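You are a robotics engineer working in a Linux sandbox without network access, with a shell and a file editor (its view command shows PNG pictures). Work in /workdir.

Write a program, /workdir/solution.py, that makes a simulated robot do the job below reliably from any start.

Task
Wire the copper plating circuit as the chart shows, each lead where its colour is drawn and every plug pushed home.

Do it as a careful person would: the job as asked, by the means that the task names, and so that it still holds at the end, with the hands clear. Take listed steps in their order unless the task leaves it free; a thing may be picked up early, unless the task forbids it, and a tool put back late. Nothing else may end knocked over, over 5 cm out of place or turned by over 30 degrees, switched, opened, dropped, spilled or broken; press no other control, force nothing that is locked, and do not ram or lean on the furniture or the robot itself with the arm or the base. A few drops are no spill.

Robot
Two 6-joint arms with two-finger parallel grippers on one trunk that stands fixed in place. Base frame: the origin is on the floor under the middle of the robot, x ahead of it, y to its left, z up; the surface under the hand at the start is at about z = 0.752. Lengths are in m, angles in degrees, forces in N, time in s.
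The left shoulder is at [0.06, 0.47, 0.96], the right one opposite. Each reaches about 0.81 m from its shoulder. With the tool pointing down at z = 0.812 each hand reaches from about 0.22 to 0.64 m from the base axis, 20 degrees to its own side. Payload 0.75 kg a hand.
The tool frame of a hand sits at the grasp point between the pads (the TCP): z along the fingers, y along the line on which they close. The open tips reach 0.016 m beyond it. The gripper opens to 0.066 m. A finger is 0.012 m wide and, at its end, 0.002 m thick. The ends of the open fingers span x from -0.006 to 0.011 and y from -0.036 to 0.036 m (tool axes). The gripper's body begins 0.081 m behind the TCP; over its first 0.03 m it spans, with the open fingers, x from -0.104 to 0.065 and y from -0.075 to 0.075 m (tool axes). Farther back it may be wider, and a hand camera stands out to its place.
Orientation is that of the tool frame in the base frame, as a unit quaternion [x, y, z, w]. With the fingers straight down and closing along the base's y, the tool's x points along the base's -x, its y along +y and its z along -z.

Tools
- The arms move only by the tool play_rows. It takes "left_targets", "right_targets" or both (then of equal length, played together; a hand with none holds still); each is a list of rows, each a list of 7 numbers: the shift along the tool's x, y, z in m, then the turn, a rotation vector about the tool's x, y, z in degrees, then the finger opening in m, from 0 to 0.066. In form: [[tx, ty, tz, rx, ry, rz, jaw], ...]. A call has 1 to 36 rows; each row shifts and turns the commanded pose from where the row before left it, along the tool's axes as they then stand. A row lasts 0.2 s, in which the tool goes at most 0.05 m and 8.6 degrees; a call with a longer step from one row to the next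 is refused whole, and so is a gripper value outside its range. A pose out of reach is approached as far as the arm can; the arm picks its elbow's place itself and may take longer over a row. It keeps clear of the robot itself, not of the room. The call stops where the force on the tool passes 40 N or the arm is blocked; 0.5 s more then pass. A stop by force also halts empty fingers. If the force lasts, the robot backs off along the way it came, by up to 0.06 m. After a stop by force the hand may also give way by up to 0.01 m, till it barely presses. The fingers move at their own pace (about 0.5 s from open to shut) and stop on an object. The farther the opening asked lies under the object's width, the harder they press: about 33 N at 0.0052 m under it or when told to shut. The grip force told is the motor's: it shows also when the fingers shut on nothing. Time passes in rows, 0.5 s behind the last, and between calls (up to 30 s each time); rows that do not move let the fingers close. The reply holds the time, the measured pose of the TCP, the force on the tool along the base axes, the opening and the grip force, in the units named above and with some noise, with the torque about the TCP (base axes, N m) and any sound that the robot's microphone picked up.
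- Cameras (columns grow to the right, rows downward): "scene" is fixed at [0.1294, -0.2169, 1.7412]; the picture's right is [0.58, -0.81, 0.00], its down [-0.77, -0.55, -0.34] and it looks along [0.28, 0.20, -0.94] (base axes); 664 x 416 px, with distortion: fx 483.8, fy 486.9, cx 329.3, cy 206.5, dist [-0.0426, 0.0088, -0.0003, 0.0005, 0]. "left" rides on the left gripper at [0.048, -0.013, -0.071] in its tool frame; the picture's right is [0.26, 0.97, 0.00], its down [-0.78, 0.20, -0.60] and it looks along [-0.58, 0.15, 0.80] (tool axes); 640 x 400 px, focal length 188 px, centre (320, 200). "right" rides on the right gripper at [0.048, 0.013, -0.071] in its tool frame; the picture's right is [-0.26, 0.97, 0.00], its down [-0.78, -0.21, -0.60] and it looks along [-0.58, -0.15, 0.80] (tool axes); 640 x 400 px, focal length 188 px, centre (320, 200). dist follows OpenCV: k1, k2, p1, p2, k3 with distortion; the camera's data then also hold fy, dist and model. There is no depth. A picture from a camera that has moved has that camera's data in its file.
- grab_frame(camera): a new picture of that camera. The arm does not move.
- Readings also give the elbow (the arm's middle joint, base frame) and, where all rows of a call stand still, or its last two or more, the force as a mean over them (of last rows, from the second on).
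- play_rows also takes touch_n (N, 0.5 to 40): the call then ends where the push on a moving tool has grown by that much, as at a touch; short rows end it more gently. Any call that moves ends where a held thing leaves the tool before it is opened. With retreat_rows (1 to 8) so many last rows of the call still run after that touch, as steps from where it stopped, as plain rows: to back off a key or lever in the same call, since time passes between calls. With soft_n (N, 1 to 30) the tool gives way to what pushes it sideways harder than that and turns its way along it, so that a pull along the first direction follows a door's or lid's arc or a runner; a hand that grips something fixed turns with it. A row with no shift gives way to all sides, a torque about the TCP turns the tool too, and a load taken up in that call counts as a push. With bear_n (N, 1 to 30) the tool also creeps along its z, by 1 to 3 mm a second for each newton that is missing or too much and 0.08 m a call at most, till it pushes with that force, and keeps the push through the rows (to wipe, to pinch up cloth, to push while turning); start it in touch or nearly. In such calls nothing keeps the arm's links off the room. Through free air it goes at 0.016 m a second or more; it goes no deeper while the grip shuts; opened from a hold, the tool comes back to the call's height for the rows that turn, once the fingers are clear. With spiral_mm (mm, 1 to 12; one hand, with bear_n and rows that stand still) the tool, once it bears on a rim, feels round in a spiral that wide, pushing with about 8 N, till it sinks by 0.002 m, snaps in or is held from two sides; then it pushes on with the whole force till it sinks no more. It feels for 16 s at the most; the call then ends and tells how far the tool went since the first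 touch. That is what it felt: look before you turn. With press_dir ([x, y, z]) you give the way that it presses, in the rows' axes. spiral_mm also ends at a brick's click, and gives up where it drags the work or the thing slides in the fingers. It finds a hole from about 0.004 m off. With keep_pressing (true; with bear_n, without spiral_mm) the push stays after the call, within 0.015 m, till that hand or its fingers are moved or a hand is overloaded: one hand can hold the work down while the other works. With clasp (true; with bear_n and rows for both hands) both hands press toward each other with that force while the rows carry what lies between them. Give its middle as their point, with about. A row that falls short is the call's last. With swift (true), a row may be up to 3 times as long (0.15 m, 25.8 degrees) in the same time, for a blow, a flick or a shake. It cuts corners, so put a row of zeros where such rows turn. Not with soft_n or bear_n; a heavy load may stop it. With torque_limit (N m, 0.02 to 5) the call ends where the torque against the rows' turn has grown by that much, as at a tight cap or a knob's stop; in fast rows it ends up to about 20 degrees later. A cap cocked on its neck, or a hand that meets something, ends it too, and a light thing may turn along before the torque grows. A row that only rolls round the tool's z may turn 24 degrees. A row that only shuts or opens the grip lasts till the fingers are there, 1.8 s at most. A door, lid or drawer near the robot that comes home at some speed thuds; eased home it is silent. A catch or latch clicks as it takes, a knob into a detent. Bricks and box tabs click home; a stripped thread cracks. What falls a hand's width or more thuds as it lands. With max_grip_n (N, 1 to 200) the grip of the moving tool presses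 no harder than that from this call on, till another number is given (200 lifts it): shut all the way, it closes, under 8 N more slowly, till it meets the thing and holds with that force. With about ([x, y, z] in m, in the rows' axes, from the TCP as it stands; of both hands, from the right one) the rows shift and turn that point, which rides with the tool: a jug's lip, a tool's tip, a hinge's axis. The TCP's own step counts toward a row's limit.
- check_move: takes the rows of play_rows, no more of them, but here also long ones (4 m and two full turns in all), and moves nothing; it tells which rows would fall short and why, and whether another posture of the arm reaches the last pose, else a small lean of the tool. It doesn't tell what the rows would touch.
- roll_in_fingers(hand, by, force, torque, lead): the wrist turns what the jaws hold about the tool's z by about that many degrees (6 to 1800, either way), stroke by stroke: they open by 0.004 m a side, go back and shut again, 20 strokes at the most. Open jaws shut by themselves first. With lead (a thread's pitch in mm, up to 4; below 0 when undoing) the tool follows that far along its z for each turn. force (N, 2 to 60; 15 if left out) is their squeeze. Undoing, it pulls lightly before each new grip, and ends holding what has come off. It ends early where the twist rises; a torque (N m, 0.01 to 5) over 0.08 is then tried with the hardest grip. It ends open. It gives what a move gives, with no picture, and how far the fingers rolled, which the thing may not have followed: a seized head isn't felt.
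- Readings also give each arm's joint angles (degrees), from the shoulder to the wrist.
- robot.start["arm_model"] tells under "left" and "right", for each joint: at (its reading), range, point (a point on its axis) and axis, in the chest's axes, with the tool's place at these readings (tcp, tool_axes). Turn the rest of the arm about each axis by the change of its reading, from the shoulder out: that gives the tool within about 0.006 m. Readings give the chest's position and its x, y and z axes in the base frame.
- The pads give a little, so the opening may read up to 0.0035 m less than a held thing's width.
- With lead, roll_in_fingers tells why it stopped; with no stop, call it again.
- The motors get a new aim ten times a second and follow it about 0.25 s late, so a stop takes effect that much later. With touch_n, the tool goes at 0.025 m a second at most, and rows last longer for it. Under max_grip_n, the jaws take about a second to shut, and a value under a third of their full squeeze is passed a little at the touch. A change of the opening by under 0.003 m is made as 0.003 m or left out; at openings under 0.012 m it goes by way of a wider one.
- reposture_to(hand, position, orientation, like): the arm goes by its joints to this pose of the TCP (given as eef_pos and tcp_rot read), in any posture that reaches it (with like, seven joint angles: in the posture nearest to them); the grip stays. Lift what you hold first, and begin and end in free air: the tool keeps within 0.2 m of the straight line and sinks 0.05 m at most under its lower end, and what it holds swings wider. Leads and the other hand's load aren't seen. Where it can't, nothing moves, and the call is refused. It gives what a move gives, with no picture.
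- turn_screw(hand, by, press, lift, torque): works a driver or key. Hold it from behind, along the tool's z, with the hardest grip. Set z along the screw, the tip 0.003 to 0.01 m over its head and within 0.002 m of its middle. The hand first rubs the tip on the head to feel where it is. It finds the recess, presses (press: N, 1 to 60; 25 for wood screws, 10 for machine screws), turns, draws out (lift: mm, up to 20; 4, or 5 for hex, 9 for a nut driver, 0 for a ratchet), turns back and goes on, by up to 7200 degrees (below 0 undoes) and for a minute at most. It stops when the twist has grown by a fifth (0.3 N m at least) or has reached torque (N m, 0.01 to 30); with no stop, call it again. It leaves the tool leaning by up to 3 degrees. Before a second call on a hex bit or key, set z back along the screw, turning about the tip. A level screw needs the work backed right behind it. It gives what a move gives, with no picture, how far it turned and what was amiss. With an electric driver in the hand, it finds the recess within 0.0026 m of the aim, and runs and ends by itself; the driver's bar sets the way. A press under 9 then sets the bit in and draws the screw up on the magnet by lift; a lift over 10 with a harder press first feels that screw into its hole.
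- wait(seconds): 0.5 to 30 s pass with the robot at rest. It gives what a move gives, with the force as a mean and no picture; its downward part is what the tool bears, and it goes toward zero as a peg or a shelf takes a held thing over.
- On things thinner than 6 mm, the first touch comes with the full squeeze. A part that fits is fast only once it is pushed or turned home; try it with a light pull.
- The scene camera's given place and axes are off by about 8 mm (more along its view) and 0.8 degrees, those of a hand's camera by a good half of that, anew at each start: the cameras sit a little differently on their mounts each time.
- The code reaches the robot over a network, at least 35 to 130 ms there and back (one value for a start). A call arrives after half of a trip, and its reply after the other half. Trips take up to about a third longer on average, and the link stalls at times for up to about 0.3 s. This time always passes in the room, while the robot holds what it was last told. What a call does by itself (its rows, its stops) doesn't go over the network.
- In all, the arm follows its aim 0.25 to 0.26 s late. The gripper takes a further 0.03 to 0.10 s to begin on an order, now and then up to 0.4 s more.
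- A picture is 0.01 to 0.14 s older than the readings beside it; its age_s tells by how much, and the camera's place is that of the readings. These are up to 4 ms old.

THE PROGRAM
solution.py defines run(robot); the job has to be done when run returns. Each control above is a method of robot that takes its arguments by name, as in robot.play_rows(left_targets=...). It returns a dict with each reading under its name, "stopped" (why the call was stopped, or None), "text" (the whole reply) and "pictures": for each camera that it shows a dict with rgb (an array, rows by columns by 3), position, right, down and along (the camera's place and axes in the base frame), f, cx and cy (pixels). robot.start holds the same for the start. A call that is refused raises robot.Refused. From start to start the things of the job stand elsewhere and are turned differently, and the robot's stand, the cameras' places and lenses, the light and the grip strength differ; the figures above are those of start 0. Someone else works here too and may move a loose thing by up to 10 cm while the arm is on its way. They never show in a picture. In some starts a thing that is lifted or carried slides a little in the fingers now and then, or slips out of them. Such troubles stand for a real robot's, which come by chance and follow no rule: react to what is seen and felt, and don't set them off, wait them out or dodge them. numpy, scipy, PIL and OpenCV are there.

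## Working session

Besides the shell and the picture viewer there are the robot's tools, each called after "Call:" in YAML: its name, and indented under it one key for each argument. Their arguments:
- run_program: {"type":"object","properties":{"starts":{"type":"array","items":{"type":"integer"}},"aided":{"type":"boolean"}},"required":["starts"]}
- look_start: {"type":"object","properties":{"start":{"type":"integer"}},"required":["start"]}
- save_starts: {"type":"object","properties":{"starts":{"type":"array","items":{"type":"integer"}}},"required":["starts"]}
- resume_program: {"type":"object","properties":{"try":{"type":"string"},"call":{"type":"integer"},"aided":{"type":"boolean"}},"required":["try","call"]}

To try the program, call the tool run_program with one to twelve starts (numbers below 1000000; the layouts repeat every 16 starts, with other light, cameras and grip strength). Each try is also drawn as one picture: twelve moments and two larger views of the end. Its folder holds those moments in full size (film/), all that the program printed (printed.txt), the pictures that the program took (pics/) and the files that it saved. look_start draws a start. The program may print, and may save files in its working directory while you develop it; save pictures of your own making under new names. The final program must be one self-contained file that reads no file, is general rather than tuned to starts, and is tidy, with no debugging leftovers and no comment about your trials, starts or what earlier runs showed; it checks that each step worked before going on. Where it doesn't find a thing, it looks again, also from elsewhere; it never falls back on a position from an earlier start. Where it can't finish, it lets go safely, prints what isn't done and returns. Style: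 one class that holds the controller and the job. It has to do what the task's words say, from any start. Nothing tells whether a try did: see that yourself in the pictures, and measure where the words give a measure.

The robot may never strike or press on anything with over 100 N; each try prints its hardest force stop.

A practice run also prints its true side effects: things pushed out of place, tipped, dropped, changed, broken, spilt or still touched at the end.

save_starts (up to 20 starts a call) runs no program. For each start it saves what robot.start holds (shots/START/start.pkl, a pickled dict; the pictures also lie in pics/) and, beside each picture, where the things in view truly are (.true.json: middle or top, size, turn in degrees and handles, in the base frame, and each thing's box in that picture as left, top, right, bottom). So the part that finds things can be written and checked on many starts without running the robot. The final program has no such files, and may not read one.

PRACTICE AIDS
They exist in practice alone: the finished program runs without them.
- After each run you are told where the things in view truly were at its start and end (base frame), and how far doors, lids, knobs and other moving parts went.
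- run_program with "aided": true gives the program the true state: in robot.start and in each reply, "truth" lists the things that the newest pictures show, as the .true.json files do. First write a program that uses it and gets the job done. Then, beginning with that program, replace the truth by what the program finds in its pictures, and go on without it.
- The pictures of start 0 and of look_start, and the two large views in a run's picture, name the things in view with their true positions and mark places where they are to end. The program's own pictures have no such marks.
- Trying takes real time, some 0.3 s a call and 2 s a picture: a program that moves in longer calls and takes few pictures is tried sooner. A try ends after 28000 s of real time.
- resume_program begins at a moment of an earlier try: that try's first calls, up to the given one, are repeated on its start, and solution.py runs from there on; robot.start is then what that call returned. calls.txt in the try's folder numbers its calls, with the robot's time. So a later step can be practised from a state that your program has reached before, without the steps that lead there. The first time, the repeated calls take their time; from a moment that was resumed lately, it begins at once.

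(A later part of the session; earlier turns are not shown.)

```bash
cd /workdir; ls; ls dev dev/src; wc -l dev/src/*.py; cat dev/src/a_geometry.py dev/src/b_vision.py
```

```text
dev
pics
runs
shots
solution.py
start0
view
dev:
__pycache__
ba.py
build.sh
c_old.py
c_old2.py
dbg.py
ev.py
fba.py
fing.py
head5.py
head_full.py
job.py
kin.py
layouts.pkl
mont.py
mot.py
rough.py
sm.sh
src
t1.pkl
t1.py
t10.py
t11.py
t12.py
t13.py
t14.py
t15.py
t16.py
t17.py
t18.py
t19.py
t2.pkl
t2.py
t20.py
t21.py
t22.py
t23.py
t24.py
t25.py
t26.py
t27.py
t3.py
t4.py
t5.py
t6.py
t7.py
t8.py
t9.py
vis.py
zoom.py

dev/src:
a_geometry.py
b_vision.py
c_plugs.py
d_plan.py
e_job.py
  132 dev/src/a_geometry.py
  221 dev/src/b_vision.py
  204 dev/src/c_plugs.py
   58 dev/src/d_plan.py
  528 dev/src/e_job.py
 1143 total
"""Wires the copper plating circuit with the robot's two arms.

The job is planned in the board's frame: its origin lies on the table under the middle of the board, x points away from
the robot, y to the left and z up. Lengths are in metres, joint angles in degrees.
"""
from types import SimpleNamespace

import cv2
import numpy as np
from numpy.linalg import inv, norm
from scipy.ndimage import median_filter
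from scipy.spatial.transform import Rotation

MM = 0.001
UP = np.array([0.0, 0.0, 1.0])

# The board and what is mounted on it: x from, x to, y from, y to, z from, z to.
BLOCKS = {name: np.reshape(span, (3, 2)).T * MM for name, span in dict(
    board=(-149.8, 149.8, -165.3, 165.3, 4.0, 13.6),
    supply=(24.9, 134.9, 15.9, 144.7, 13.6, 84.0),
    ammeter=(25.3, 134.6, -140.0, -25.4, 13.6, 58.0),
    lid=(-114.9, -39.2, 22.0, 138.3, 55.5, 76.9),
    tank=(-111.9, -42.2, 25.0, 135.3, 13.6, 55.5),
    load=(-114.4, -39.7, -140.6, -25.2, 13.6, 49.0),
    dial=(79.4, 118.4, -127.8, -38.2, 58.0, 58.2)).items()}
# Their colours, top and sides.
PAINT = dict(table=((150, 153, 160),) * 2, board=((170, 128, 88), (110, 78, 50)), supply=((55, 88, 108), (36, 60, 74)),
             ammeter=((52, 52, 58), (28, 27, 29)), lid=((230, 233, 235), (160, 160, 160)), tank=((85, 100, 88),) * 2,
             load=((45, 112, 78), (26, 70, 46)), dial=((232, 235, 235),) * 2)
COLOURS = dict(red=(205, 55, 55), yellow=(225, 200, 60), blue=(60, 100, 210), black=(42, 42, 46))
SOCKETS = {name: np.array(place) * MM for name, place in {
    'supply -': (47.4, 110.2, 84.0), 'supply +': (47.4, 51.7, 84.0),
    'ammeter +': (47.4, -53.8, 58.0), 'ammeter -': (47.4, -111.9, 58.0),
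    'cathode': (-92.8, 110.2, 76.9), 'anode': (-92.8, 51.7, 76.9),
    'load out': (-92.8, -53.8, 49.0), 'load in': (-92.8, -111.9, 49.0)}.items()}
SOCKET_COLOURS = dict(zip(SOCKETS, ('black', 'red', 'red', 'black', 'black', 'red', 'blue', 'yellow')))
SOCKET_RADIUS = 9.6 * MM
# Each lead's sockets in the order in which they are wired, the one that is harder to reach first.
CHART = dict(red=('ammeter +', 'supply +'), blue=('load out', 'anode'),
             yellow=('ammeter -', 'load in'), black=('supply -', 'cathode'))

# A plug's place is the middle of its body's front face; its axis points from there along the pin.
PIN, BODY, RADIUS = 17 * MM, 30 * MM, 6.5 * MM

SIDE = dict(left=1, right=-1)
UPPER_ARM, FOREARM, HAND = np.array([0.0596, 0.0, 0.3]), 0.3, 0.1998
JOINT_LOW = np.array([-170, -95, 18, -165, 12, -168])
JOINT_HIGH = np.array([170, 65, 160, 165, 121, 168])
WIDE = 0.066
# Corners of a finger in the tool frame, with y counted from its pad.
FINGER = {name: np.array(place) * MM for name, place in dict(
    A=(8.5, 0.7, 16.3), B=(-1.2, 0.2, 14.7), C=(-25.6, 6.8, -53.5), M=(18.8, 25.2, -36.6), F=(19.3, 5.6, -40),
    N=(24.3, 27.6, -43.7), O=(22.2, 26.8, -57.7), Q=(25.4, 6.3, -46.8), G=(21.8, 7.7, -58), H=(18.6, 7.7, -59.5),
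    I=(18.5, 26.8, -59.3), J=(18, 7.9, -71.5), K=(18.2, 27, -71.3), P=(-18.7, 7.8, -60), R=(-18.7, 7.8, -90)).items()}


# ---------------------------------------------------------------- poses and kinematics

def unit(v):
    return v / (norm(v, axis=-1, keepdims=True) + 1e-12)


def pose(rotation, position):
    frame = np.eye(4)
    frame[:3, :3], frame[:3, 3] = rotation, position
    return frame


def apply(frame, points):
    return np.asarray(points) @ frame[:3, :3].T + frame[:3, 3]


def shifted(frame, by):
    return pose(frame[:3, :3], frame[:3, 3] + by)


def twist(v):
    return pose(Rotation.from_rotvec(v[3:]).as_matrix(), v[:3])


def untwist(frame):
    return np.r_[frame[:3, 3], Rotation.from_matrix(frame[:3, :3]).as_rotvec()]


def turn(axis, degrees):
    c, s = np.cos(np.radians(degrees)), np.sin(np.radians(degrees))
    return np.array({'x': [[1, 0, 0], [0, c, -s], [0, s, c]], 'y': [[c, 0, s], [0, 1, 0], [-s, 0, c]],
                     'z': [[c, -s, 0], [s, c, 0], [0, 0, 1]]}[axis])


def pointing(yaw, pitch):
    """The tool pointing down, then tilted away from the robot by pitch and turned about the vertical by yaw."""
    return turn('z', yaw) @ turn('y', 180 - pitch)


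def shoulder(hand):
    return np.array([0.06, 0.47 * SIDE[hand], 0.96])


def forward(hand, q):
    """The tool's pose in the base frame at the joint angles q."""
    upper = turn('z', q[0]) @ turn('y', q[1])
    fore = upper @ turn('y', q[2])
    tool = fore @ turn('z', q[3]) @ turn('y', q[4]) @ turn('z', q[5])
    return pose(tool, shoulder(hand) + upper @ UPPER_ARM + FOREARM * fore[:, 2] + HAND * tool[:, 2])


def inverse(hand, tool):
    """The elbow-up joint angles for a tool pose in the base frame; out of reach the arm is stretched toward it."""
    wrist = tool[:3, 3] - HAND * tool[:3, 2] - shoulder(hand)
    upper, bend = norm(UPPER_ARM), np.arctan2(UPPER_ARM[0], UPPER_ARM[2])
    elbow = np.arccos(np.clip((wrist @ wrist - upper ** 2 - FOREARM ** 2) / (2 * upper * FOREARM), -1, 1))
    lift = np.arctan2(norm(wrist[:2]), wrist[2]) - np.arctan2(FOREARM * np.sin(elbow), upper + FOREARM * np.cos(elbow))
    q = np.degrees([np.arctan2(wrist[1], wrist[0]), lift - bend, elbow + bend])
    m = (turn('z', q[0]) @ turn('y', q[1] + q[2])).T @ tool[:3, :3]
    return np.r_[q, np.degrees([np.arctan2(m[1, 2], m[0, 2]), np.arccos(np.clip(m[2, 2], -1, 1)),
                                np.arctan2(m[2, 1], -m[2, 0])])]


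def joint_margin(q):
    return min((q - JOINT_LOW).min(), (JOINT_HIGH - q).min())


def nominal_mount(hand):
    s = SIDE[hand]
    axes = np.array([[0.2563 * s, 0.9666, 0], [-0.7760, 0.2058 * s, -0.5962], [-0.5763, 0.1528 * s, 0.8028]]).T
    return pose(Rotation.from_matrix(axes).as_matrix(), [0.048, -0.0126 * s, -0.0712])


def finger_points(names, width, side):
    return (np.array([FINGER[name] for name in names]) + [0, width / 2, 0]) * [1, side, 1]


# ---------------------------------------------------------------- pictures and edge fitting

# Brightness, red against green, yellow against blue.
OPPONENT = np.array([[0.35, 0.35, 0.35], [1.0, -1.0, 0.0], [0.5, 0.5, -1.0]], np.float32)


def blurred(image, sigma):
    return cv2.GaussianBlur(image, (0, 0), sigma).reshape(image.shape)


def make_view(picture):
    """A hand camera's picture, ready for fitting; `free` marks the pixels that show the room."""
    rgb = picture['rgb'].astype(np.float32)
    free = np.zeros(rgb.shape[:2], np.uint8)
    free[3:-3, 3:-3] = 1
    return SimpleNamespace(rgb=rgb, image=blurred(rgb @ OPPONENT.T, 0.6), free=free, f=picture['f'],
                           centre=np.array([picture['cx'], picture['cy']]) - 0.5, camera=np.eye(4))


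def project(view, camera, points):
    local = (points - camera[:3, 3]) @ camera[:3, :3]
    return local[..., :2] / np.maximum(local[..., 2:], 2 * MM) * view.f + view.centre


def project_many(view, camera, twists, points):
    """The points as seen from the camera after each of the twists."""
    local = (points - camera[:3, 3]) @ camera[:3, :3]
    local = (local[None] - twists[:, None, :3]) @ Rotation.from_rotvec(twists[:, 3:]).as_matrix()
    return project(view, np.eye(4), local)


def project_edges(view, camera, points, tangents):
    """Pixels and unit normals of edge points."""
    pixels = project(view, camera, points)
    return pixels, unit(project(view, camera, points + tangents * 1e-4) - pixels)[:, ::-1] * [1, -1]


def rays(view, camera, pixels):
    return np.concatenate([(pixels - view.centre) / view.f, np.ones(pixels.shape[:-1] + (1,))], -1) @ camera[:3, :3].T


def sample(image, pixels, mode=cv2.INTER_LINEAR):
    flat = np.clip(pixels, -50, 2000).astype(np.float32).reshape(-1, 2)
    grid = np.concatenate([flat, np.zeros((1024 - len(flat) % 1024, 2), np.float32)]).reshape(-1, 1024, 2)
    values = cv2.remap(image, grid, None, mode).reshape((-1,) + image.shape[2:])
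    return values[:len(flat)].reshape(pixels.shape[:-1] + image.shape[2:])


def is_free(view, pixels):
    return sample(view.free, pixels, cv2.INTER_NEAREST) > 0


def mask_fingers(view, mount, width, margin=3):
    hidden = np.zeros_like(view.free)
    for side in (-1, 1):
        for part in ('ABCPHFM', 'FMNOQGHI', 'HIJKPR'):
            corners = np.clip(project(view, mount, finger_points(part, width, side)), -3000, 3000)
            cv2.fillConvexPoly(hidden, cv2.convexHull(np.round(corners).astype(np.int32)), 1)
    hidden[-40:] = 1
    view.free[cv2.dilate(hidden, np.ones((2 * margin + 1,) * 2, np.uint8)) > 0] = 0


def edge_response(step, contrast):
    """How strongly a step in colour agrees with the expected one."""
    return np.maximum((step * unit(contrast)).sum(-1), 0) ** 3 / ((step * step).sum(-1) + 1e-6)


def find_edges(view, image, pixels, normals, contrast, reach):
    """Offset along each normal to the best nearby edge, and a weight that is zero where there is none."""
    offsets = np.arange(-reach - 1.5, reach + 1.51, 0.5)
    line = pixels[:, None] + normals[:, None] * offsets[:, None]
    beside = 0.7 * normals[:, None, ::-1] * [1, -1]
    profile = (sample(image, line + beside) + sample(image, line - beside)) / 2
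    response = edge_response(profile[:, 4:] - profile[:, :-4], contrast[:, None]) * is_free(view, line[:, 2:-2])
    before, here, after, offsets = response[:, :-2], response[:, 1:-1], response[:, 2:], offsets[3:-3]
    strength = here / (here + 0.15 * norm(contrast, axis=1)[:, None] + 3)
    strength *= (here >= before) & (here > after) & (before > 0) & (after > 0) & (strength > 0.3)
    best = np.arange(len(pixels)), (strength * np.exp(-0.5 * (offsets / reach) ** 2)).argmax(1)
    vertex = (after[best] - before[best]) / np.maximum(2 * here[best] - before[best] - after[best], 1e-6)
    return offsets[best[1]] + 0.25 * np.clip(vertex, -1, 1), strength[best]


def align(parts, v, reaches, noise):
    """Fits parameters v, which have a standard normal prior, so that outlines lie on edges.

    Each part is (view, image, outline, contrast), where outline(v) gives pixels and normals. Returns v, how well each
    point sits on an edge, and the covariance of v.
    """
    steps = np.eye(len(v)) * 1e-3
    for reach in reaches:
        found = []
        for view, image, outline, contrast in parts:
            pixels, normals = outline(v)
            slopes = np.stack([((outline(v + step)[0] - pixels) * normals).sum(1) * 1e3 for step in steps], 1)
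            found.append((*find_edges(view, image, pixels, normals, contrast, reach), slopes))
        offsets, strength, slopes = map(np.concatenate, zip(*found))
        change, scale = np.zeros(len(v)), max(reach / 3, 0.5)
        for _ in range(4):
            weights = strength / (1 + ((offsets - slopes @ change) / scale) ** 2) ** 2 / (2 * noise * scale) ** 2
            covariance = inv(slopes.T @ (slopes * weights[:, None]) + np.eye(len(v)))
            change = covariance @ (slopes.T @ (weights * offsets) - v)
        v = v + change
    return v, strength * np.exp(-0.5 * ((offsets - slopes @ change) / 0.7) ** 2), covariance


def search(view, image, pixels_of, normals, contrast, size):
    """A few distinct starting values for align, from a random search that narrows as the picture sharpens."""
    random = np.random.default_rng(0)
    trials = np.r_[np.zeros((1, size)), random.normal(size=(1500, size))]
    for blur, scatter in ((5, 0.35), (3.5, 0.2), (2, 0)):
        soft, pixels = blurred(image, 0.7 * blur), pixels_of(trials)
        response = edge_response(sample(soft, pixels + normals * blur) - sample(soft, pixels - normals * blur), contrast)
        score = np.where(is_free(view, pixels), response / (response + 0.3 * norm(contrast, axis=1) + 3), 0.2).mean(1)
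        trials = trials[np.argsort(0.002 * (trials ** 2).sum(1) - score)]
        if scatter:
            trials = np.r_[trials[:25], np.repeat(trials[:25], 20, 0) + random.normal(size=(500, size)) * scatter]
    starts = []
    for v in trials[:60]:
        if len(starts) < 4 and all(norm(v - other) > 0.7 for other in starts):
            starts.append(v)
    return starts


def fit_mount(view, hand, width):
    """The camera's true place on the hand, from the outline of the fingers: pose, its spread and the fit's quality."""
    points, tangents = [], []
    for side in (-1, 1):
        for edge, first, last, count in (('MA', 0.3, 0.93, 14), ('AB', 0.3, 0.7, 4), ('BC', 0.06, 0.93, 30)):
            a, b = finger_points(edge, width, side)
            points += [a + (b - a) * share for share in np.linspace(first, last, count)]
            tangents += [unit(a - b) * side] * count
    points, tangents, contrast = np.array(points), np.array(tangents), np.full((len(points), 1), 100.0)
    mount, spread, image = nominal_mount(hand), np.diag([0.005] * 3 + [0.006] * 3), view.image[..., :1].copy()
    part = (view, image, lambda v: project_edges(view, mount @ twist(spread @ v), points, tangents), contrast)
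    starts = search(view, image, lambda trials: project_many(view, mount, trials @ spread.T, points),
                    part[2](np.zeros(6))[1], contrast, 6)
    v, fit, covariance = max((align([part], v, (6, 4, 3, 2, 2), 1.0) for v in starts), key=lambda f: f[1].sum())
    return mount @ twist(spread @ v), spread @ np.linalg.cholesky(covariance), fit.mean()


# ---------------------------------------------------------------- the board in a picture

def cast(eye, directions):
    """Depth and colour of the bare board and table along rays."""
    directions = np.where(np.abs(directions) < 1e-9, 1e-9, directions)
    depth = np.where(directions[:, 2] < 0, -eye[2] / directions[:, 2], 9.0)
    colour = np.tile(np.array(PAINT['table'][0], float), (len(directions), 1))
    for name, block in BLOCKS.items():
        crossings = (block[:, None] - eye) / directions
        near = crossings.min(0)
        entry = near.max(1)
        hit = (entry < crossings.max(0).min(1)) & (entry > 0) & (entry < depth)
        depth[hit] = entry[hit]
        colour[hit] = np.where(near[hit].argmax(1)[:, None] == 2, *PAINT[name])
    points = eye + directions * depth[:, None]
    for name, place in SOCKETS.items():
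        colour[norm(points - place, axis=1) < SOCKET_RADIUS] = COLOURS[SOCKET_COLOURS[name]]
    return depth, colour


def board_edges():
    """Points and tangents along the edges of the blocks and round the sockets."""
    points, tangents = [], []
    for name, (low, high) in BLOCKS.items():
        corners = [(low[0], low[1]), (high[0], low[1]), (high[0], high[1]), (low[0], high[1])]
        for a, b in zip(corners, corners[1:] + corners[:1]) if name != 'tank' else ():
            lines = [((*a, high[2]), (*b, high[2]), 5 * MM)]
            if name != 'dial':
                lines += [((*a, low[2]), (*b, low[2]), 10 * MM), ((*a, low[2]), (*a, high[2]), 7 * MM)]
            for first, last, gap in lines:
                span = np.subtract(last, first)
                count = int(norm(span) / gap)
                points += [first + span * share for share in (np.arange(count) + 1) / (count + 1)]
                tangents += [unit(span)] * count
    for place in SOCKETS.values():
        for angle in np.arange(32) * np.pi / 16:
            points.append(place + SOCKET_RADIUS * np.array([np.cos(angle), np.sin(angle), 0]))
            tangents.append([-np.sin(angle), np.cos(angle), 0])
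    return np.array(points), np.array(tangents)


EDGE_POINTS, EDGE_TANGENTS = board_edges()


def visible_edges(view, camera):
    """The board's edge points that this camera should see, with the step in colour across each."""
    pixels, normals = project_edges(view, camera, EDGE_POINTS, EDGE_TANGENTS)
    eye = camera[:3, 3]
    depth = (EDGE_POINTS - eye) @ camera[:3, 2]
    seen = np.flatnonzero((depth > 0.02) & is_free(view, pixels))
    seen = seen[np.sort(np.unique(np.round(pixels[seen] / 2.5), axis=0, return_index=True)[1])]
    seen = seen[cast(eye, rays(view, camera, pixels[seen]))[0] > depth[seen] - 2 * MM]
    a, b, c, d = (cast(eye, rays(view, camera, pixels[seen] + normals[seen] * by))[1] for by in (-1.5, -0.3, 0.3, 1.5))
    contrast = (c - b) @ OPPONENT.T
    clear = (norm(contrast, axis=1) > 22) & (a == b).all(1) & (c == d).all(1)
    return EDGE_POINTS[seen[clear]], EDGE_TANGENTS[seen[clear]], contrast[clear]


def fit_board(view, camera, spread):
    """Corrects a camera pose, whose twist has the given spread, by the board's edges; None if too few are in view."""
    points, tangents, contrast = visible_edges(view, camera)
    if len(points) < 60:
        return None
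    some = slice(None, None, len(points) // 220 + 1)
    starts = search(view, view.image, lambda trials: project_many(view, camera, 1.3 * trials @ spread.T, points[some]),
                    project_edges(view, camera, points[some], tangents[some])[1], contrast[some], 6)
    fits = []
    for v in [np.zeros(6)] + [1.3 * start for start in starts]:
        for reaches in ((7, 5, 4), (3, 2, 2)):
            points, tangents, contrast = visible_edges(view, camera @ twist(spread @ v))
            if len(points) < 60:
                break
            part = (view, view.image,
                    lambda u: project_edges(view, camera @ twist(spread @ u), points, tangents), contrast)
            v, fit, covariance = align([part], v, reaches, 1.5)
        else:
            fits.append(SimpleNamespace(twist=spread @ v, covariance=spread @ covariance @ spread.T, quality=fit.mean(),
                                        count=len(fit), surprise=v @ v, score=fit.sum() - 0.2 * len(fit) - v @ v))
    return max(fits, key=lambda f: f.score, default=None)
```

```bash
cd /workdir; cat dev/src/c_plugs.py dev/src/d_plan.py
```

```text
# ---------------------------------------------------------------- plugs in a picture

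LYING_SPREAD = np.array([4 * MM, 3 * MM, 1.5 * MM, 0.2, 0.02, 0.15])
HELD_SPREAD = np.array([3 * MM, 1 * MM, 2.5 * MM, 0.15, 0.06, 0.03])
STANDING_SPREAD = np.array([2.5 * MM, 1 * MM, 1 * MM, 0.2, 0.03, 0.03])


def table_colour(view):
    pixels = np.mgrid[:400:5, :640:5][::-1].reshape(2, -1).T.astype(float)
    pixels = pixels[is_free(view, pixels)]
    eye, directions = view.camera[:3, 3], rays(view, view.camera, pixels)
    depth, colour = cast(eye, directions)
    x, y, _ = (eye + directions * depth[:, None]).T
    bare = (colour == PAINT['table'][0]).all(1) & (np.abs(x) < 0.22) & (np.abs(y) < 0.42)
    if bare.sum() < 150:
        return np.full(3, np.percentile(sample(view.rgb, pixels).mean(1), 75))
    return np.percentile(sample(view.rgb, pixels[bare]), 60, axis=0)


def colour_maps(view, colour):
    """Where a lead's colour is, a map that steps by one or more at its rim, and an image in which it is bright."""
    r, g, b = np.moveaxis(blurred(view.rgb, 0.6) / np.float32(view.light), -1, 0)
    if colour == 'black':
        brightest, darkest = np.maximum(np.maximum(r, g), b), np.minimum(np.minimum(r, g), b)
        darkness = -np.log(brightest + 0.05)
        return (brightest < 0.64) & (brightest - darkest < 0.09), darkness / 0.35, 110 * darkness[..., None]
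    share, image = {'red': ((r - np.maximum(g, b)) / (r + 0.1) - 0.4, r - 1.3 * g),
                    'yellow': ((np.minimum(r, g) - b - 0.8 * np.abs(r - g)) / (g + 0.1) - 0.2, (r + g) / 2 - 1.4 * b),
                    'blue': ((b - np.maximum(r, g)) / (b + 0.1) - 0.28, b - (r + g) / 2)}[colour]
    return share > 0, np.clip(0.5 + share / 0.2, 0, 1), 150 * image[..., None]


# Pairs of points, along and across a plug, that lie just inside and just outside of its flanks, shoulders and tail.
PLUG_STEPS = np.array([[(s, side * t), (beyond, side * u)] for side in (-1, 1) for s, t, beyond, u in (
    *((s, 4.8, s, 8.6) for s in (-3, -10, -17, -24)), (-2, 4.6, 2.5, 4.6), (-2, 3.5, 3, 3.5), (-26, 4.8, -33, 6),
    (-35, 0, -35, 5.5), (-41, 0, -41, 5))]) * MM


def plug_pixels(view, places, axes, points):
    """Where points that are given along and across plugs appear, when the plugs are seen from the side."""
    sideways = unit(np.cross(axes, view.camera[:3, 3] - places))
    return project(view, view.camera, places[..., None, :] + points[:, :1] * axes[..., None, :]
                   + points[:, 1:] * sideways[..., None, :])


def plug_likeness(view, rim, places, axes):
    """How much of their outline plugs at these poses show: 1 at the most, and less for what is hidden."""
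    inner, outer = (plug_pixels(view, places, axes, PLUG_STEPS[:, i]) for i in (0, 1))
    steps = np.clip(sample(rim, inner) - sample(rim, outer), -0.5, 1)
    return np.where(is_free(view, inner) & is_free(view, outer), steps, 0.3).mean(-1)


def pin_gleam(view, plug):
    """By how much the pin is brighter than what lies beside it."""
    points = np.mgrid[3:14.1:1, -4.2:4.3:0.7].reshape(2, -1).T * MM
    strip = np.log(sample(view.rgb, plug_pixels(view, plug.place, plug.axis, points)).mean(-1) + 8).reshape(12, 13).mean(0)
    return max(strip[i] - max(strip[:i].min(), strip[i + 1:].min()) for i in range(3, 10))


def turned_part(sides, *rings):
    angles = np.arange(sides) * 2 * np.pi / sides
    return np.array([(along, radius * np.cos(a), radius * np.sin(a)) for along, radius in rings for a in angles]) * 1.015 * MM


# Corners of a plug's hexagonal body, of its strain relief and of its pin, in the plug's frame.
PLUG_PARTS = dict(body=turned_part(6, (0, 6.9), (-28, 6.9), (-30, 5.0)), tail=turned_part(16, (-29, 3.9), (-40, 2.3)),
                  pin=turned_part(16, (-1, 2.0), (14.5, 2.0), (17, 1.0)))


def plug_outline(view, frame, names):
    """Points and tangents, in the plug's frame, on the outline that the named parts of a plug have in a view."""
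    camera = inv(frame) @ view.camera
    corners = {name: project(view, camera, part).astype(np.float32) for name, part in PLUG_PARTS.items()}
    hulls = {name: cv2.convexHull(corners[name], returnPoints=False)[:, 0] for name in corners}
    points, tangents = [], []
    for name in names:
        hull, part = hulls[name], PLUG_PARTS[name]
        for a, b in zip(hull, np.roll(hull, -1)):
            count = round(norm(corners[name][a] - corners[name][b]) / (2.5 if norm(part[a] - part[b]) > 7 * MM else 1.2))
            for share in (np.arange(count) + 0.5) / max(count, 1):
                point = part[a] + (part[b] - part[a]) * share
                pixel = tuple(project(view, camera, point))
                if point[0] > -39.5 * MM and all(cv2.pointPolygonTest(corners[other][hulls[other]], pixel, True) < -0.7
                                                 for other in hulls if other != name):
                    points.append(point)
                    tangents.append(unit(part[a] - part[b]))
    return np.reshape(points, (-1, 3)), np.reshape(tangents, (-1, 3))


def pin_image(view):
    """An image in which narrow, upright things such as a held plug's pin are bright."""
    rgb = blurred(view.rgb[40:220, 240:400], 0.5)
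    contrast = norm(rgb - median_filter(rgb, size=(1, 21, 1)), axis=2)
    image = np.zeros(view.free.shape + (1,), np.float32)
    image[40:220, 240:400, 0] = cv2.GaussianBlur(120 * contrast / (contrast + 25), (0, 0), 0.9, sigmaY=0.3)
    return image


def fit_plug(views, colour, frame, spread, pin=None):
    """Refines a plug's pose in one or more views; the spread is that of a twist about the middle of its body."""
    middle = pose(np.eye(3), [-BODY / 2, 0, 0])

    def placed(v):
        return frame @ middle @ twist(spread * v) @ inv(middle)

    def part(view, image, names, v):
        points, tangents = plug_outline(view, placed(v), names)
        return (view, image, lambda u: project_edges(view, inv(placed(u)) @ view.camera, points, tangents),
                np.full((len(points), 1), 90.0))

    images, v = [colour_maps(view, colour)[2] for view in views], np.zeros(6)
    for reach in ((5, 3), (2, 2)):
        parts = [part(view, image, ('body', 'tail'), v) for view, image in zip(views, images)]
        parts += [part(views[0], pin, ('pin',), v)] * len(views) if pin is not None else []
        v, fit, _ = align(parts, v, reach, 0.6)
    shown = np.concatenate([is_free(view, outline(v)[0]) for view, _, outline, _ in parts])
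    frame = placed(v)
    return SimpleNamespace(colour=colour, frame=frame, place=frame[:3, 3], axis=frame[:3, 0], shown=shown.mean(),
                           quality=fit.sum() / max(shown.sum(), 8))


def plug_frame(place, axis, side=None):
    """A plug's frame: x along the pin, y toward `side`, or level if that is left out."""
    side = np.cross(axis, UP) if side is None else side
    across = unit(side - axis * (axis @ side))
    return pose(np.array([axis, across, np.cross(axis, across)]).T, place)


def fit_held(views, colour, frame):
    """A held plug's pose in the tool frame, from views whose camera poses are given in that frame."""
    pin = np.median([pin_image(view) for view in views], 0).astype(np.float32)
    return max((fit_plug(views, colour, frame @ pose(turn('x', roll), np.zeros(3)), HELD_SPREAD, pin=pin)
                for roll in (0, 15, 30, 45)), key=lambda plug: plug.quality)


def slid_frames(view, colour, frame):
    """The likeliest places for a plug that has slid or pivoted in the fingers."""
    grid = np.mgrid[-14:18.1:1, -6:6.1:2, -30:31:5, -1:1.1:1].reshape(4, -1).T
    axes = Rotation.from_rotvec(np.radians(grid[:, 2:3]) * SIDEWAYS).apply(frame[:3, 0])
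    places = (frame[:3, 3] + (axes - frame[:3, 0]) * BODY / 2 + grid[:, :1] * MM * axes + grid[:, 1:2] * MM * frame[:3, 2]
              + grid[:, 3:] * MM * SIDEWAYS)
    score = plug_likeness(view, colour_maps(view, colour)[1], places, axes) - 0.002 * np.abs(grid @ np.diag([1, 2, 0.3, 2])).sum(1)
    chosen = []
    for i in np.argsort(-score)[:300]:
        if len(chosen) < 4 and all(norm((grid[i] - grid[j])[:3] / [3, 3, 8]) > 1 for j in chosen):
            chosen.append(i)
    return [plug_frame(places[i], axes[i], SIDEWAYS) for i in chosen]


def fit_standing(view, colour, socket):
    """The plug that stands in a socket; its gap is how far its body is above the socket."""
    plug = max((fit_plug([view], colour, plug_frame(socket + gap * MM * UP, -UP, turn('z', roll)[1]), STANDING_SPREAD)
                for gap in (0, 4, 8, 12) for roll in (0, 30)), key=lambda plug: plug.quality)
    plug.gap, plug.sure = plug.place[2] - socket[2], plug.quality > 0.3
    return plug


def fit_lying(view, colour, place, axis):
    plug = fit_plug([view], colour, plug_frame(place, axis), LYING_SPREAD)
    plug.likeness, plug.pin = plug_likeness(view, colour_maps(view, colour)[1], plug.place, plug.axis), pin_gleam(view, plug)
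    plug.sure = plug.likeness + plug.quality + 0.2 * (plug.pin > 0.1) > (1.5 if colour == 'black' else 1.3)
    return plug


def find_plugs(view, colour):
    """The plugs of one colour that lie in this view, on the table or on the board, the likeliest first."""
    member, rim, _ = colour_maps(view, colour)
    thickness = cv2.distanceTransform((member & (view.free > 0)).astype(np.uint8), cv2.DIST_L2, 3)
    rows, columns = np.nonzero((thickness >= 1.3) & (thickness < 25))
    eye, directions = view.camera[:3, 3], rays(view, view.camera, np.c_[columns, rows].astype(float))
    floor = eye[2] + directions[:, 2] * cast(eye, directions)[0]
    depth = (floor + RADIUS - eye[2]) / np.minimum(directions[:, 2], -1e-3)
    middles, radius = eye + directions * depth[:, None], thickness[rows, columns] * depth / view.f
    level = np.abs(floor[:, None] - [0, *(block[1, 2] for block in BLOCKS.values())]).min(1) < 0.1 * MM
    middles = middles[level & (radius > 3 * MM) & (radius < 14 * MM) & (norm(middles - eye, axis=1) < 0.42)
                      & (np.abs(middles[:, :2] - [-0.04, 0]) < [0.22, 0.47]).all(1)]
    middles = middles[np.unique(np.round(middles / (1.5 * MM)), axis=0, return_index=True)[1]]
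    angles = np.radians(np.arange(0, 360, 10))
    axes = np.c_[np.cos(angles), np.sin(angles), 0 * angles]
    likeness = np.array([plug_likeness(view, rim, middles + axis * BODY / 2, axis) for axis in axes]).T
    plugs = []
    while len(plugs) < 7 and likeness.size and likeness.max() > 0.45:
        i, j = np.unravel_index(likeness.argmax(), likeness.shape)
        plug = fit_lying(view, colour, middles[i] + axes[j] * BODY / 2, axes[j])
        plugs.append(plug)
        gap = middles - middles[i]
        near = (np.abs(gap @ axes[j]) < BODY * 0.6) & (norm(np.cross(gap, axes[j]), axis=1) < 9 * MM)
        likeness[near[:, None] & (plug.sure | (axes @ axes[j] > 0))] = 0
    return [plug for plug in plugs if plug.sure]


def clutter(view, frames, taken):
    """For plugs laid down at these frames, the share of the table round them that is hidden or not bare."""
    pixels = np.mgrid[:400:4, :640:4][::-1].reshape(2, -1).T.astype(float)
    on_table = (cast(view.camera[:3, 3], rays(view, view.camera, pixels))[1] == PAINT['table'][0]).all(1)
    light, *tint = np.median(sample(view.image, pixels[on_table & is_free(view, pixels)]), 0)
    other = (np.abs(view.image[..., 0] / light - 1) > 0.5) | (norm(view.image[..., 1:] - tint, axis=2) > 25)
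    footprint = np.mgrid[-55:21:2.5, -25:26:2.5, 0:1].reshape(3, -1).T * MM - RADIUS * UP
    points = np.array([apply(frame, footprint) * [1, 1, 0] for frame in frames])
    pixels, local = project(view, view.camera, points), apply(inv(taken.frame), points)
    vacated = (np.abs(local[..., 0] + 0.04) < 0.065) & (np.abs(local[..., 1]) < 0.012)
    return np.where(is_free(view, pixels), sample(other.astype(np.float32), pixels) * ~vacated, 0.1).mean(1)


# ---------------------------------------------------------------- room for the hand

GRIP_POINT, GRIP_BACK = np.array([2.0, 0.0, 11.5]) * MM, 17 * MM
SIDEWAYS = np.array([0.0, 1.0, 0.0])
BEST_ANGLE, MOST_ANGLE = 53, 66
PICK_JAW, RELEASE_JAW, HELD_WIDTH = 0.034, 0.028, 0.0123
# The hand keeps out of the chart behind the board and of the equipment to the right of the leads.
KEEP_OUT = np.array([[(0.19, -0.33, 0), (1, 0.33, 0.06)], [(0.22, -0.33, 0), (1, 0.33, 0.3)],
                     [(-0.17, -1, 0), (0.25, -0.405, 0.045)], [(-0.17, -1, 0), (0.25, -0.44, 0.08)]])
# The front and the top of the robot's trunk, in the base frame.
TRUNK = np.array([0.17, 0.838])


def box_points(low, high):
    """Points on the faces of a box that is given in millimetres."""
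    lines = [np.linspace(a, b, int((b - a) / 13) + 2) for a, b in zip(low, high)]
    points = np.stack(np.meshgrid(*lines), -1).reshape(-1, 3)
    return points[((points == low) | (points == high)).any(1)] * MM


HAND_POINTS = np.concatenate([box_points((-19, -75, -101), (19, 75, -71)), box_points((-104, -22, -135), (-30, 22, -96)),
                              box_points((-30, -30, -230), (30, 30, -101))])
CAMERA_POINTS = box_points((30, -24, -92), (65, 0, -66))


def hand_points(hand, width):
    edges = [finger_points(edge, width, side) for side in (-1, 1) for edge in ('AM', 'BC', 'AF', 'CI', 'MN', 'NK', 'CP')]
    fingers = [a + (b - a) * share for a, b in edges for share in (0.25, 0.5, 0.75, 1)]
    return np.concatenate([HAND_POINTS, CAMERA_POINTS * [1, SIDE[hand], 1], fingers])


def clearance(points, standing):
    """The least distance from the points to the board, the plugs that stand in the given sockets and the table."""
    plugs = [SOCKETS[name] + np.array([(-7, -7, 0), (7, 7, 48)]) * MM for name in standing]
    boxes = np.array([*BLOCKS.values(), *KEEP_OUT, *plugs])
    gaps = np.maximum(boxes[:, 0] - points[:, None], points[:, None] - boxes[:, 1])
    return min((norm(np.maximum(gaps, 0), axis=2) + np.minimum(gaps.max(2), 0)).min(), points[:, 2].min())


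def grip_frame(angle):
    """A plug's frame in the tool frame, when its pin stands at this angle to the fingers."""
    axis = turn('y', angle) @ UP
    return plug_frame(GRIP_POINT + axis * GRIP_BACK, axis, SIDEWAYS)


def grip_angle(frame):
    return np.degrees(np.arctan2(frame[0, 0], frame[2, 0]))


def upright_frame(place, yaw):
    return plug_frame(place, -UP, turn('z', yaw) @ SIDEWAYS)


def is_firm(frame):
    """Whether a plug at this frame has enough of its body between the pads to be pushed."""
    along, _, across = apply(inv(frame), GRIP_POINT)
    return -25 * MM < along < -9 * MM and abs(across) < 6 * MM
```

```bash
cd /workdir; sed -n 1,270p dev/src/e_job.py
```

```text
# ---------------------------------------------------------------- the robot and the job

# Spread of the unknowns of an arm: the board's pose, then each joint's offset and its change with the joint's angle.
MODEL_SPREAD = np.r_[0.03, 0.035, 0.008, 0.012, 0.012, 0.04, [2.5] * 6, [0.012] * 6]
VIEW_SPREAD = np.array([1.5 * MM] * 3 + [0.005] * 3)
# By how much friction keeps each joint behind its command when it goes up and when it goes down.
LAG_RISING = np.array([-0.15, -0.7, -0.4, -0.2, -0.15, -0.2])
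LAG_FALLING = np.array([0.15, 1.8, 0.4, 0.2, 0.25, 0.2])
# Degrees by which each joint gives per newton metre.
COMPLIANCE = np.array([0.2, 0.25, 0.2, 0.55, 0.33, 0.6])
TRAVEL_HEIGHT = 0.2
# From where the left hand looks for plugs, and mirrored the right one: x, y, z and the tool's pitch.
LOOKOUTS = ((-0.02, 0.26, 0.17, -20), (0.03, 0.3, 0.17, -5), (-0.1, 0.34, 0.15, -20), (-0.04, 0.08, 0.22, -10),
            (0.06, 0.1, 0.22, 0), (-0.13, 0.1, 0.2, -15))


class Wiring:
    def __init__(self, robot):
        self.robot, self.reading = robot, robot.start
        self.arms = [SimpleNamespace(hand=hand, command=self.read_tool(hand), jaw=WIDE, mount=nominal_mount(hand),
                                     board=None, errors=np.zeros(18), covariance=np.eye(18), held=None,
                                     survey=None) for hand in SIDE]
        self.standing, self.home, self.last_seen = set(), set(), {}

    # ---- where the arms truly are

    def read_tool(self, hand):
        return pose(Rotation.from_quat(self.reading[hand + '_tcp_rot']).as_matrix(), self.reading[hand + '_eef_pos'])

    def joints(self, arm):
        return inverse(arm.hand, self.read_tool(arm.hand))

    def width(self, arm):
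        return self.reading[arm.hand + '_gripper_width']

    @staticmethod
    def calibration(arm, q, errors):
        """The board's pose in the base frame, and what has to be added to the joint readings q."""
        errors, s = errors * MODEL_SPREAD, SIDE[arm.hand]
        return arm.board @ twist(errors[:6]), errors[6:12] + errors[12:] * (q - [-45 * s, 25, 90, 0, 70, -45 * s])

    def tool_at(self, arm, q, errors=None):
        board, offsets = self.calibration(arm, q, arm.errors if errors is None else errors)
        return inv(board) @ forward(arm.hand, q + offsets)

    def tool(self, arm):
        return self.tool_at(arm, self.joints(arm))

    def joints_for(self, arm, tool):
        q = inverse(arm.hand, self.calibration(arm, np.zeros(6), arm.errors)[0] @ tool)
        return q - self.calibration(arm, q, arm.errors)[1]

    def predict_camera(self, arm):
        """The camera's pose by the arm's model, its slopes over the model's unknowns, and its covariance."""
        q = self.joints(arm)
        camera = self.tool_at(arm, q) @ arm.mount
        slopes = np.stack([untwist(inv(camera) @ self.tool_at(arm, q, arm.errors + step) @ arm.mount) * 1e3
                           for step in np.eye(18) * 1e-3], 1)
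        return camera, slopes, slopes @ arm.covariance @ slopes.T + np.diag(VIEW_SPREAD ** 2)

    def place_view(self, arm, view, learn=True):
        """Gives a view its camera pose; where it shows the board, the arm's model learns from it."""
        view.camera, slopes, covariance = self.predict_camera(arm)
        fit = fit_board(view, view.camera, np.linalg.cholesky(covariance))
        view.fit, view.anchored = fit, fit is not None and fit.quality > 0.24 + 0.02 * min(fit.surprise, 6) and fit.surprise < 30
        if view.anchored:
            view.camera = view.camera @ twist(fit.twist)
            if learn:
                gain = arm.covariance @ slopes.T @ inv(covariance)
                arm.errors = arm.errors + gain @ fit.twist
                arm.covariance = arm.covariance - gain @ (covariance - fit.covariance) @ gain.T
        view.light = table_colour(view)
        return view

    def look(self, arm):
        view = make_view(self.robot.grab_frame(camera=arm.hand)['pictures'][arm.hand])
        mask_fingers(view, arm.mount, self.width(arm))
        return self.place_view(arm, view)

    def find_board(self, arm, view):
        arm.mount, _, quality = fit_mount(view, arm.hand, self.width(arm))
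        mask_fingers(view, arm.mount, self.width(arm))
        scores = {}
        for y in (-0.24, -0.16, -0.08, 0.0, 0.08, 0.16):
            arm.board = pose(np.eye(3), [0.44, y, 0.74])
            if self.place_view(arm, view, learn=False).anchored:
                scores[y] = view.fit.score
        arm.board = pose(np.eye(3), [0.44, max(scores, key=scores.get), 0.74])
        return self.place_view(arm, view)

    # ---- moving

    def play(self, arm, commands, **options):
        """Sends the arm through commanded poses in the base frame."""
        for first in range(0, len(commands), 36):
            part = [arm.command, *commands[first:first + 36]]
            steps = [untwist(inv(before) @ after) for before, after in zip(part, part[1:])]
            rows = [[*map(float, step[:3]), *map(float, np.degrees(step[3:])), float(arm.jaw)] for step in steps]
            self.reading = self.robot.play_rows(**{arm.hand + '_targets': rows}, **options)
            arm.command = part[-1]
            if self.reading['stopped'] or 'out of reach' in self.reading['text']:
                why = self.reading['stopped'] or 'out of reach'
                self.start_afresh(arm)
                raise RuntimeError(f'the {arm.hand} arm was stopped: {why}')

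    def start_afresh(self, arm):
        """After a move that fell short, makes the commanded pose the measured one."""
        arm.command, reading = self.read_tool(arm.hand), self.reading
        if 'commanded pose is now the measured one' not in reading['text']:
            self.reading = self.robot.reposture_to(
                hand=arm.hand, position=reading[arm.hand + '_eef_pos'], orientation=reading[arm.hand + '_tcp_rot'],
                like=reading[arm.hand + '_joint angles'])

    def play_joints(self, arm, path, rest=0):
        commands = [arm.command]
        for q in path:
            last, step = commands[-1], untwist(inv(commands[-1]) @ forward(arm.hand, q))
            count = int(max(norm(step[:3]) / 0.045, np.degrees(norm(step[3:])) / 8.2)) + 1
            commands += [last @ twist(step * (i + 1) / count) for i in range(count)]
        self.play(arm, commands[1:] + commands[-1:] * rest)

    def move(self, arm, *tools, speed=0.16, rest=0):
        """Moves the true tool through poses along straight lines, leading each joint by its friction."""
        q = self.joints(arm)
        here, path = self.tool_at(arm, q), [q]
        for tool in tools:
            start, end = path[-1], self.joints_for(arm, tool)
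            count = int(max(norm(tool[:3, 3] - here[:3, 3]) / (0.2 * speed), np.abs(end - start).max() / 5.5)) + 1
            for share in (np.arange(count) + 1) / count:
                turned = self.tool_at(arm, start + (end - start) * share)[:3, :3]
                path.append(self.joints_for(arm, pose(turned, here[:3, 3] + (tool[:3, 3] - here[:3, 3]) * share)))
            here = tool
        lag, led = np.clip(q - inverse(arm.hand, arm.command), LAG_RISING - 0.4, LAG_FALLING + 0.4), []
        for before, after in zip(path, path[1:]):
            change = after - before
            full = np.where(change > 0, np.minimum(lag, LAG_RISING), np.maximum(lag, LAG_FALLING))
            lag = lag + (full - lag) * np.minimum(np.abs(change) / 0.25, 1)
            led.append(after - lag)
        self.play_joints(arm, led, rest)

    def settle(self, arm, tool, tolerance, tries=3):
        for _ in range(tries):
            if norm((self.tool(arm) - tool)[:2, 3]) > tolerance:
                self.move(arm, tool, rest=1)

    def relax(self, arm):
        """Takes the load off the hand where it stands."""
        self.play_joints(arm, [self.joints(arm) - (LAG_RISING + LAG_FALLING) / 2], rest=1)

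    def set_jaw(self, arm, width, force=200):
        arm.jaw = width
        self.play(arm, [arm.command] * 4, max_grip_n=force)

    def travel(self, arm, goal, height=TRAVEL_HEIGHT):
        """Swings the arm by its joints to a pose, climbing steeply to a safe height in between."""
        start, first, last = self.tool(arm), self.joints(arm), self.joints_for(arm, goal)
        count = int(np.abs(last - first).max() / 5) + 2
        tools = []
        for share in np.arange(1, count) / count:
            q = first + (last - first) * share
            here = self.tool_at(arm, q)[:3, 3]
            floor = min(height, *(end[2, 3] + 2 * norm(here[:2] - end[:2, 3]) for end in (start, goal)))
            while self.tool_at(arm, q)[2, 3] < floor:
                q[1] -= 0.3
            tools.append(self.tool_at(arm, q))
        self.move(arm, *tools, goal, rest=1)

    def park(self, arm):
        goal = pose(pointing(0, 0), [-0.1, 0.36 * SIDE[arm.hand], 0.28])
        if norm(self.tool(arm)[:3, 3] - goal[:3, 3]) > 0.02:
            self.travel(arm, goal)

    def take_turn(self, arm):
        for other in self.arms:
            if other is not arm:
                self.park(other)

    # ---- planning

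    def comfort(self, arm, tool, jaw, push=0, but=None):
        """How well a pose, the way down to it and a push from there suit an arm: below zero if they do not."""
        margin = min(joint_margin(self.joints_for(arm, shifted(tool, z * UP))) for z in (0, 0.06)) - 2 - 5 * push
        if margin < 0:
            return margin
        points = hand_points(arm.hand, jaw)
        room = clearance(apply(tool, points), self.standing - {but}) - 4 * MM
        trunk = (apply(forward(arm.hand, self.joints_for(arm, tool)), points)[:, ::2] - TRUNK).max(1).min()
        low, *others = sorted(np.minimum([margin / 12, room / (8 * MM), (trunk - 0.008 - 0.01 * push) / 0.025], 1))
        return low if low < 0 else low + 0.15 * sum(others)

    def plan_pick(self, arm, plug):
        """The grip angle nearest to the best one with which the arm can take a lying plug, or None."""
        for angle in range(BEST_ANGLE, 94, 4):
            if self.comfort(arm, plug_frame(plug.place, plug.axis) @ inv(grip_frame(angle)), PICK_JAW) >= 0:
                return angle

    def plan_socket(self, arm, grip, name):
        """The best heading of the hand for a plug that stands in a socket, or None."""
        scores = {yaw: self.comfort(arm, upright_frame(SOCKETS[name], yaw) @ inv(grip), RELEASE_JAW, 1, name)
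                  for yaw in range(-55, 56, 5)}
        return max((yaw for yaw in scores if scores[yaw] >= 0), key=lambda yaw: scores[yaw] - abs(yaw) / 200, default=None)

    def plan_rest(self, arm):
        """A bare place on the table, near to where a plug lay, from which it can be taken with the best grip."""
        plug = self.last_seen[arm.held.colour]
        spots = np.mgrid[-0.18:0.021:0.02, 0.21:0.371:0.02, -20:61:10].reshape(3, -1).T * [1, *[SIDE[arm.hand]] * 2]
        frames = [plug_frame(np.array([x, y, RADIUS]), turn('z', yaw) @ [-1, 0, 0]) for x, y, yaw in spots]
        cost = (norm(spots[:, :2] - plug.place[:2], axis=1) + 0.3 * MM * np.abs(spots[:, 2] - 15 * SIDE[arm.hand])
                + 2 * clutter(arm.survey, frames, plug))
        for frame in (frames[i] for i in np.argsort(cost)):
            if (self.comfort(arm, frame @ inv(grip_frame(BEST_ANGLE)), HELD_WIDTH) > 0.6
                    and self.comfort(arm, frame @ inv(arm.held.frame), PICK_JAW) >= 0):
                return frame
        return plug_frame(plug.place, plug.axis)

    # ---- finding and picking up

    def look_out(self, arm, x, y, z, pitch):
        self.take_turn(arm)
        arm.jaw, tool = WIDE, pose(pointing(0, pitch), [x, y * SIDE[arm.hand], z])
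        while self.joints_for(arm, tool)[2] < JOINT_LOW[2] + 15:
            tool = shifted(tool, [-0.01, 0.01 * SIDE[arm.hand], 0])
        self.travel(arm, tool)
        view = self.look(arm)
        if y > 0.2:
            arm.survey = view
        return view

    def find_plug(self, colour):
        """A loose plug of that colour and the arm that can take it."""
        arms = sorted(self.arms, key=lambda arm: -SIDE[arm.hand] * self.last_seen[colour].place[1]) if colour in self.last_seen else self.arms
        for arm, lookout in [(arm, lookout) for arm in arms for lookout in LOOKOUTS]:
            view = self.look_out(arm, *lookout)
            plugs = find_plugs(view, colour)
            for plug in plugs:
                self.note('seen', plug)
            for plug in sorted(plugs, key=lambda plug: abs(plug.place[1])):
                for taker in (arm, *self.arms):
                    if self.plan_pick(taker, plug):
                        self.last_seen[colour] = plug
                        return taker, plug
        raise RuntimeError(f'no {colour} plug was found within reach')

    def pick_up(self, arm, plug):
        self.take_turn(arm)
        arm.jaw = PICK_JAW
        for height in (0.07, 0.025):
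            angle = self.plan_pick(arm, plug)
            if angle is None:
                raise RuntimeError('there is no room to take the plug')
            self.travel(arm, shifted(plug_frame(plug.place, plug.axis) @ inv(grip_frame(angle)), height * UP), 0.12)
            view = self.look(arm)
            seen = [fit_lying(view, plug.colour, plug.place, plug.axis), *find_plugs(view, plug.colour)]
            self.note('hover', angle, *seen)
            seen = [other for other in seen if other.sure and norm(other.place - plug.place) < 0.02]
            if not seen:
                raise RuntimeError('the plug is not where it was')
            plug = max(seen, key=lambda other: other.likeness + other.quality - 20 * norm(other.place - plug.place))
        grasp = plug_frame(plug.place, plug.axis) @ inv(grip_frame(angle))
        for height in (7 * MM, 0.5 * MM):
            self.move(arm, shifted(grasp, height * UP), speed=0.05, rest=1)
        self.grip(arm, plug)
        self.move(arm, shifted(grasp, 0.06 * UP), rest=1)
        self.measure_grip(arm)

    def holds(self, arm):
        return abs(self.width(arm) - HELD_WIDTH) < MM

    def grip(self, arm, plug):
```

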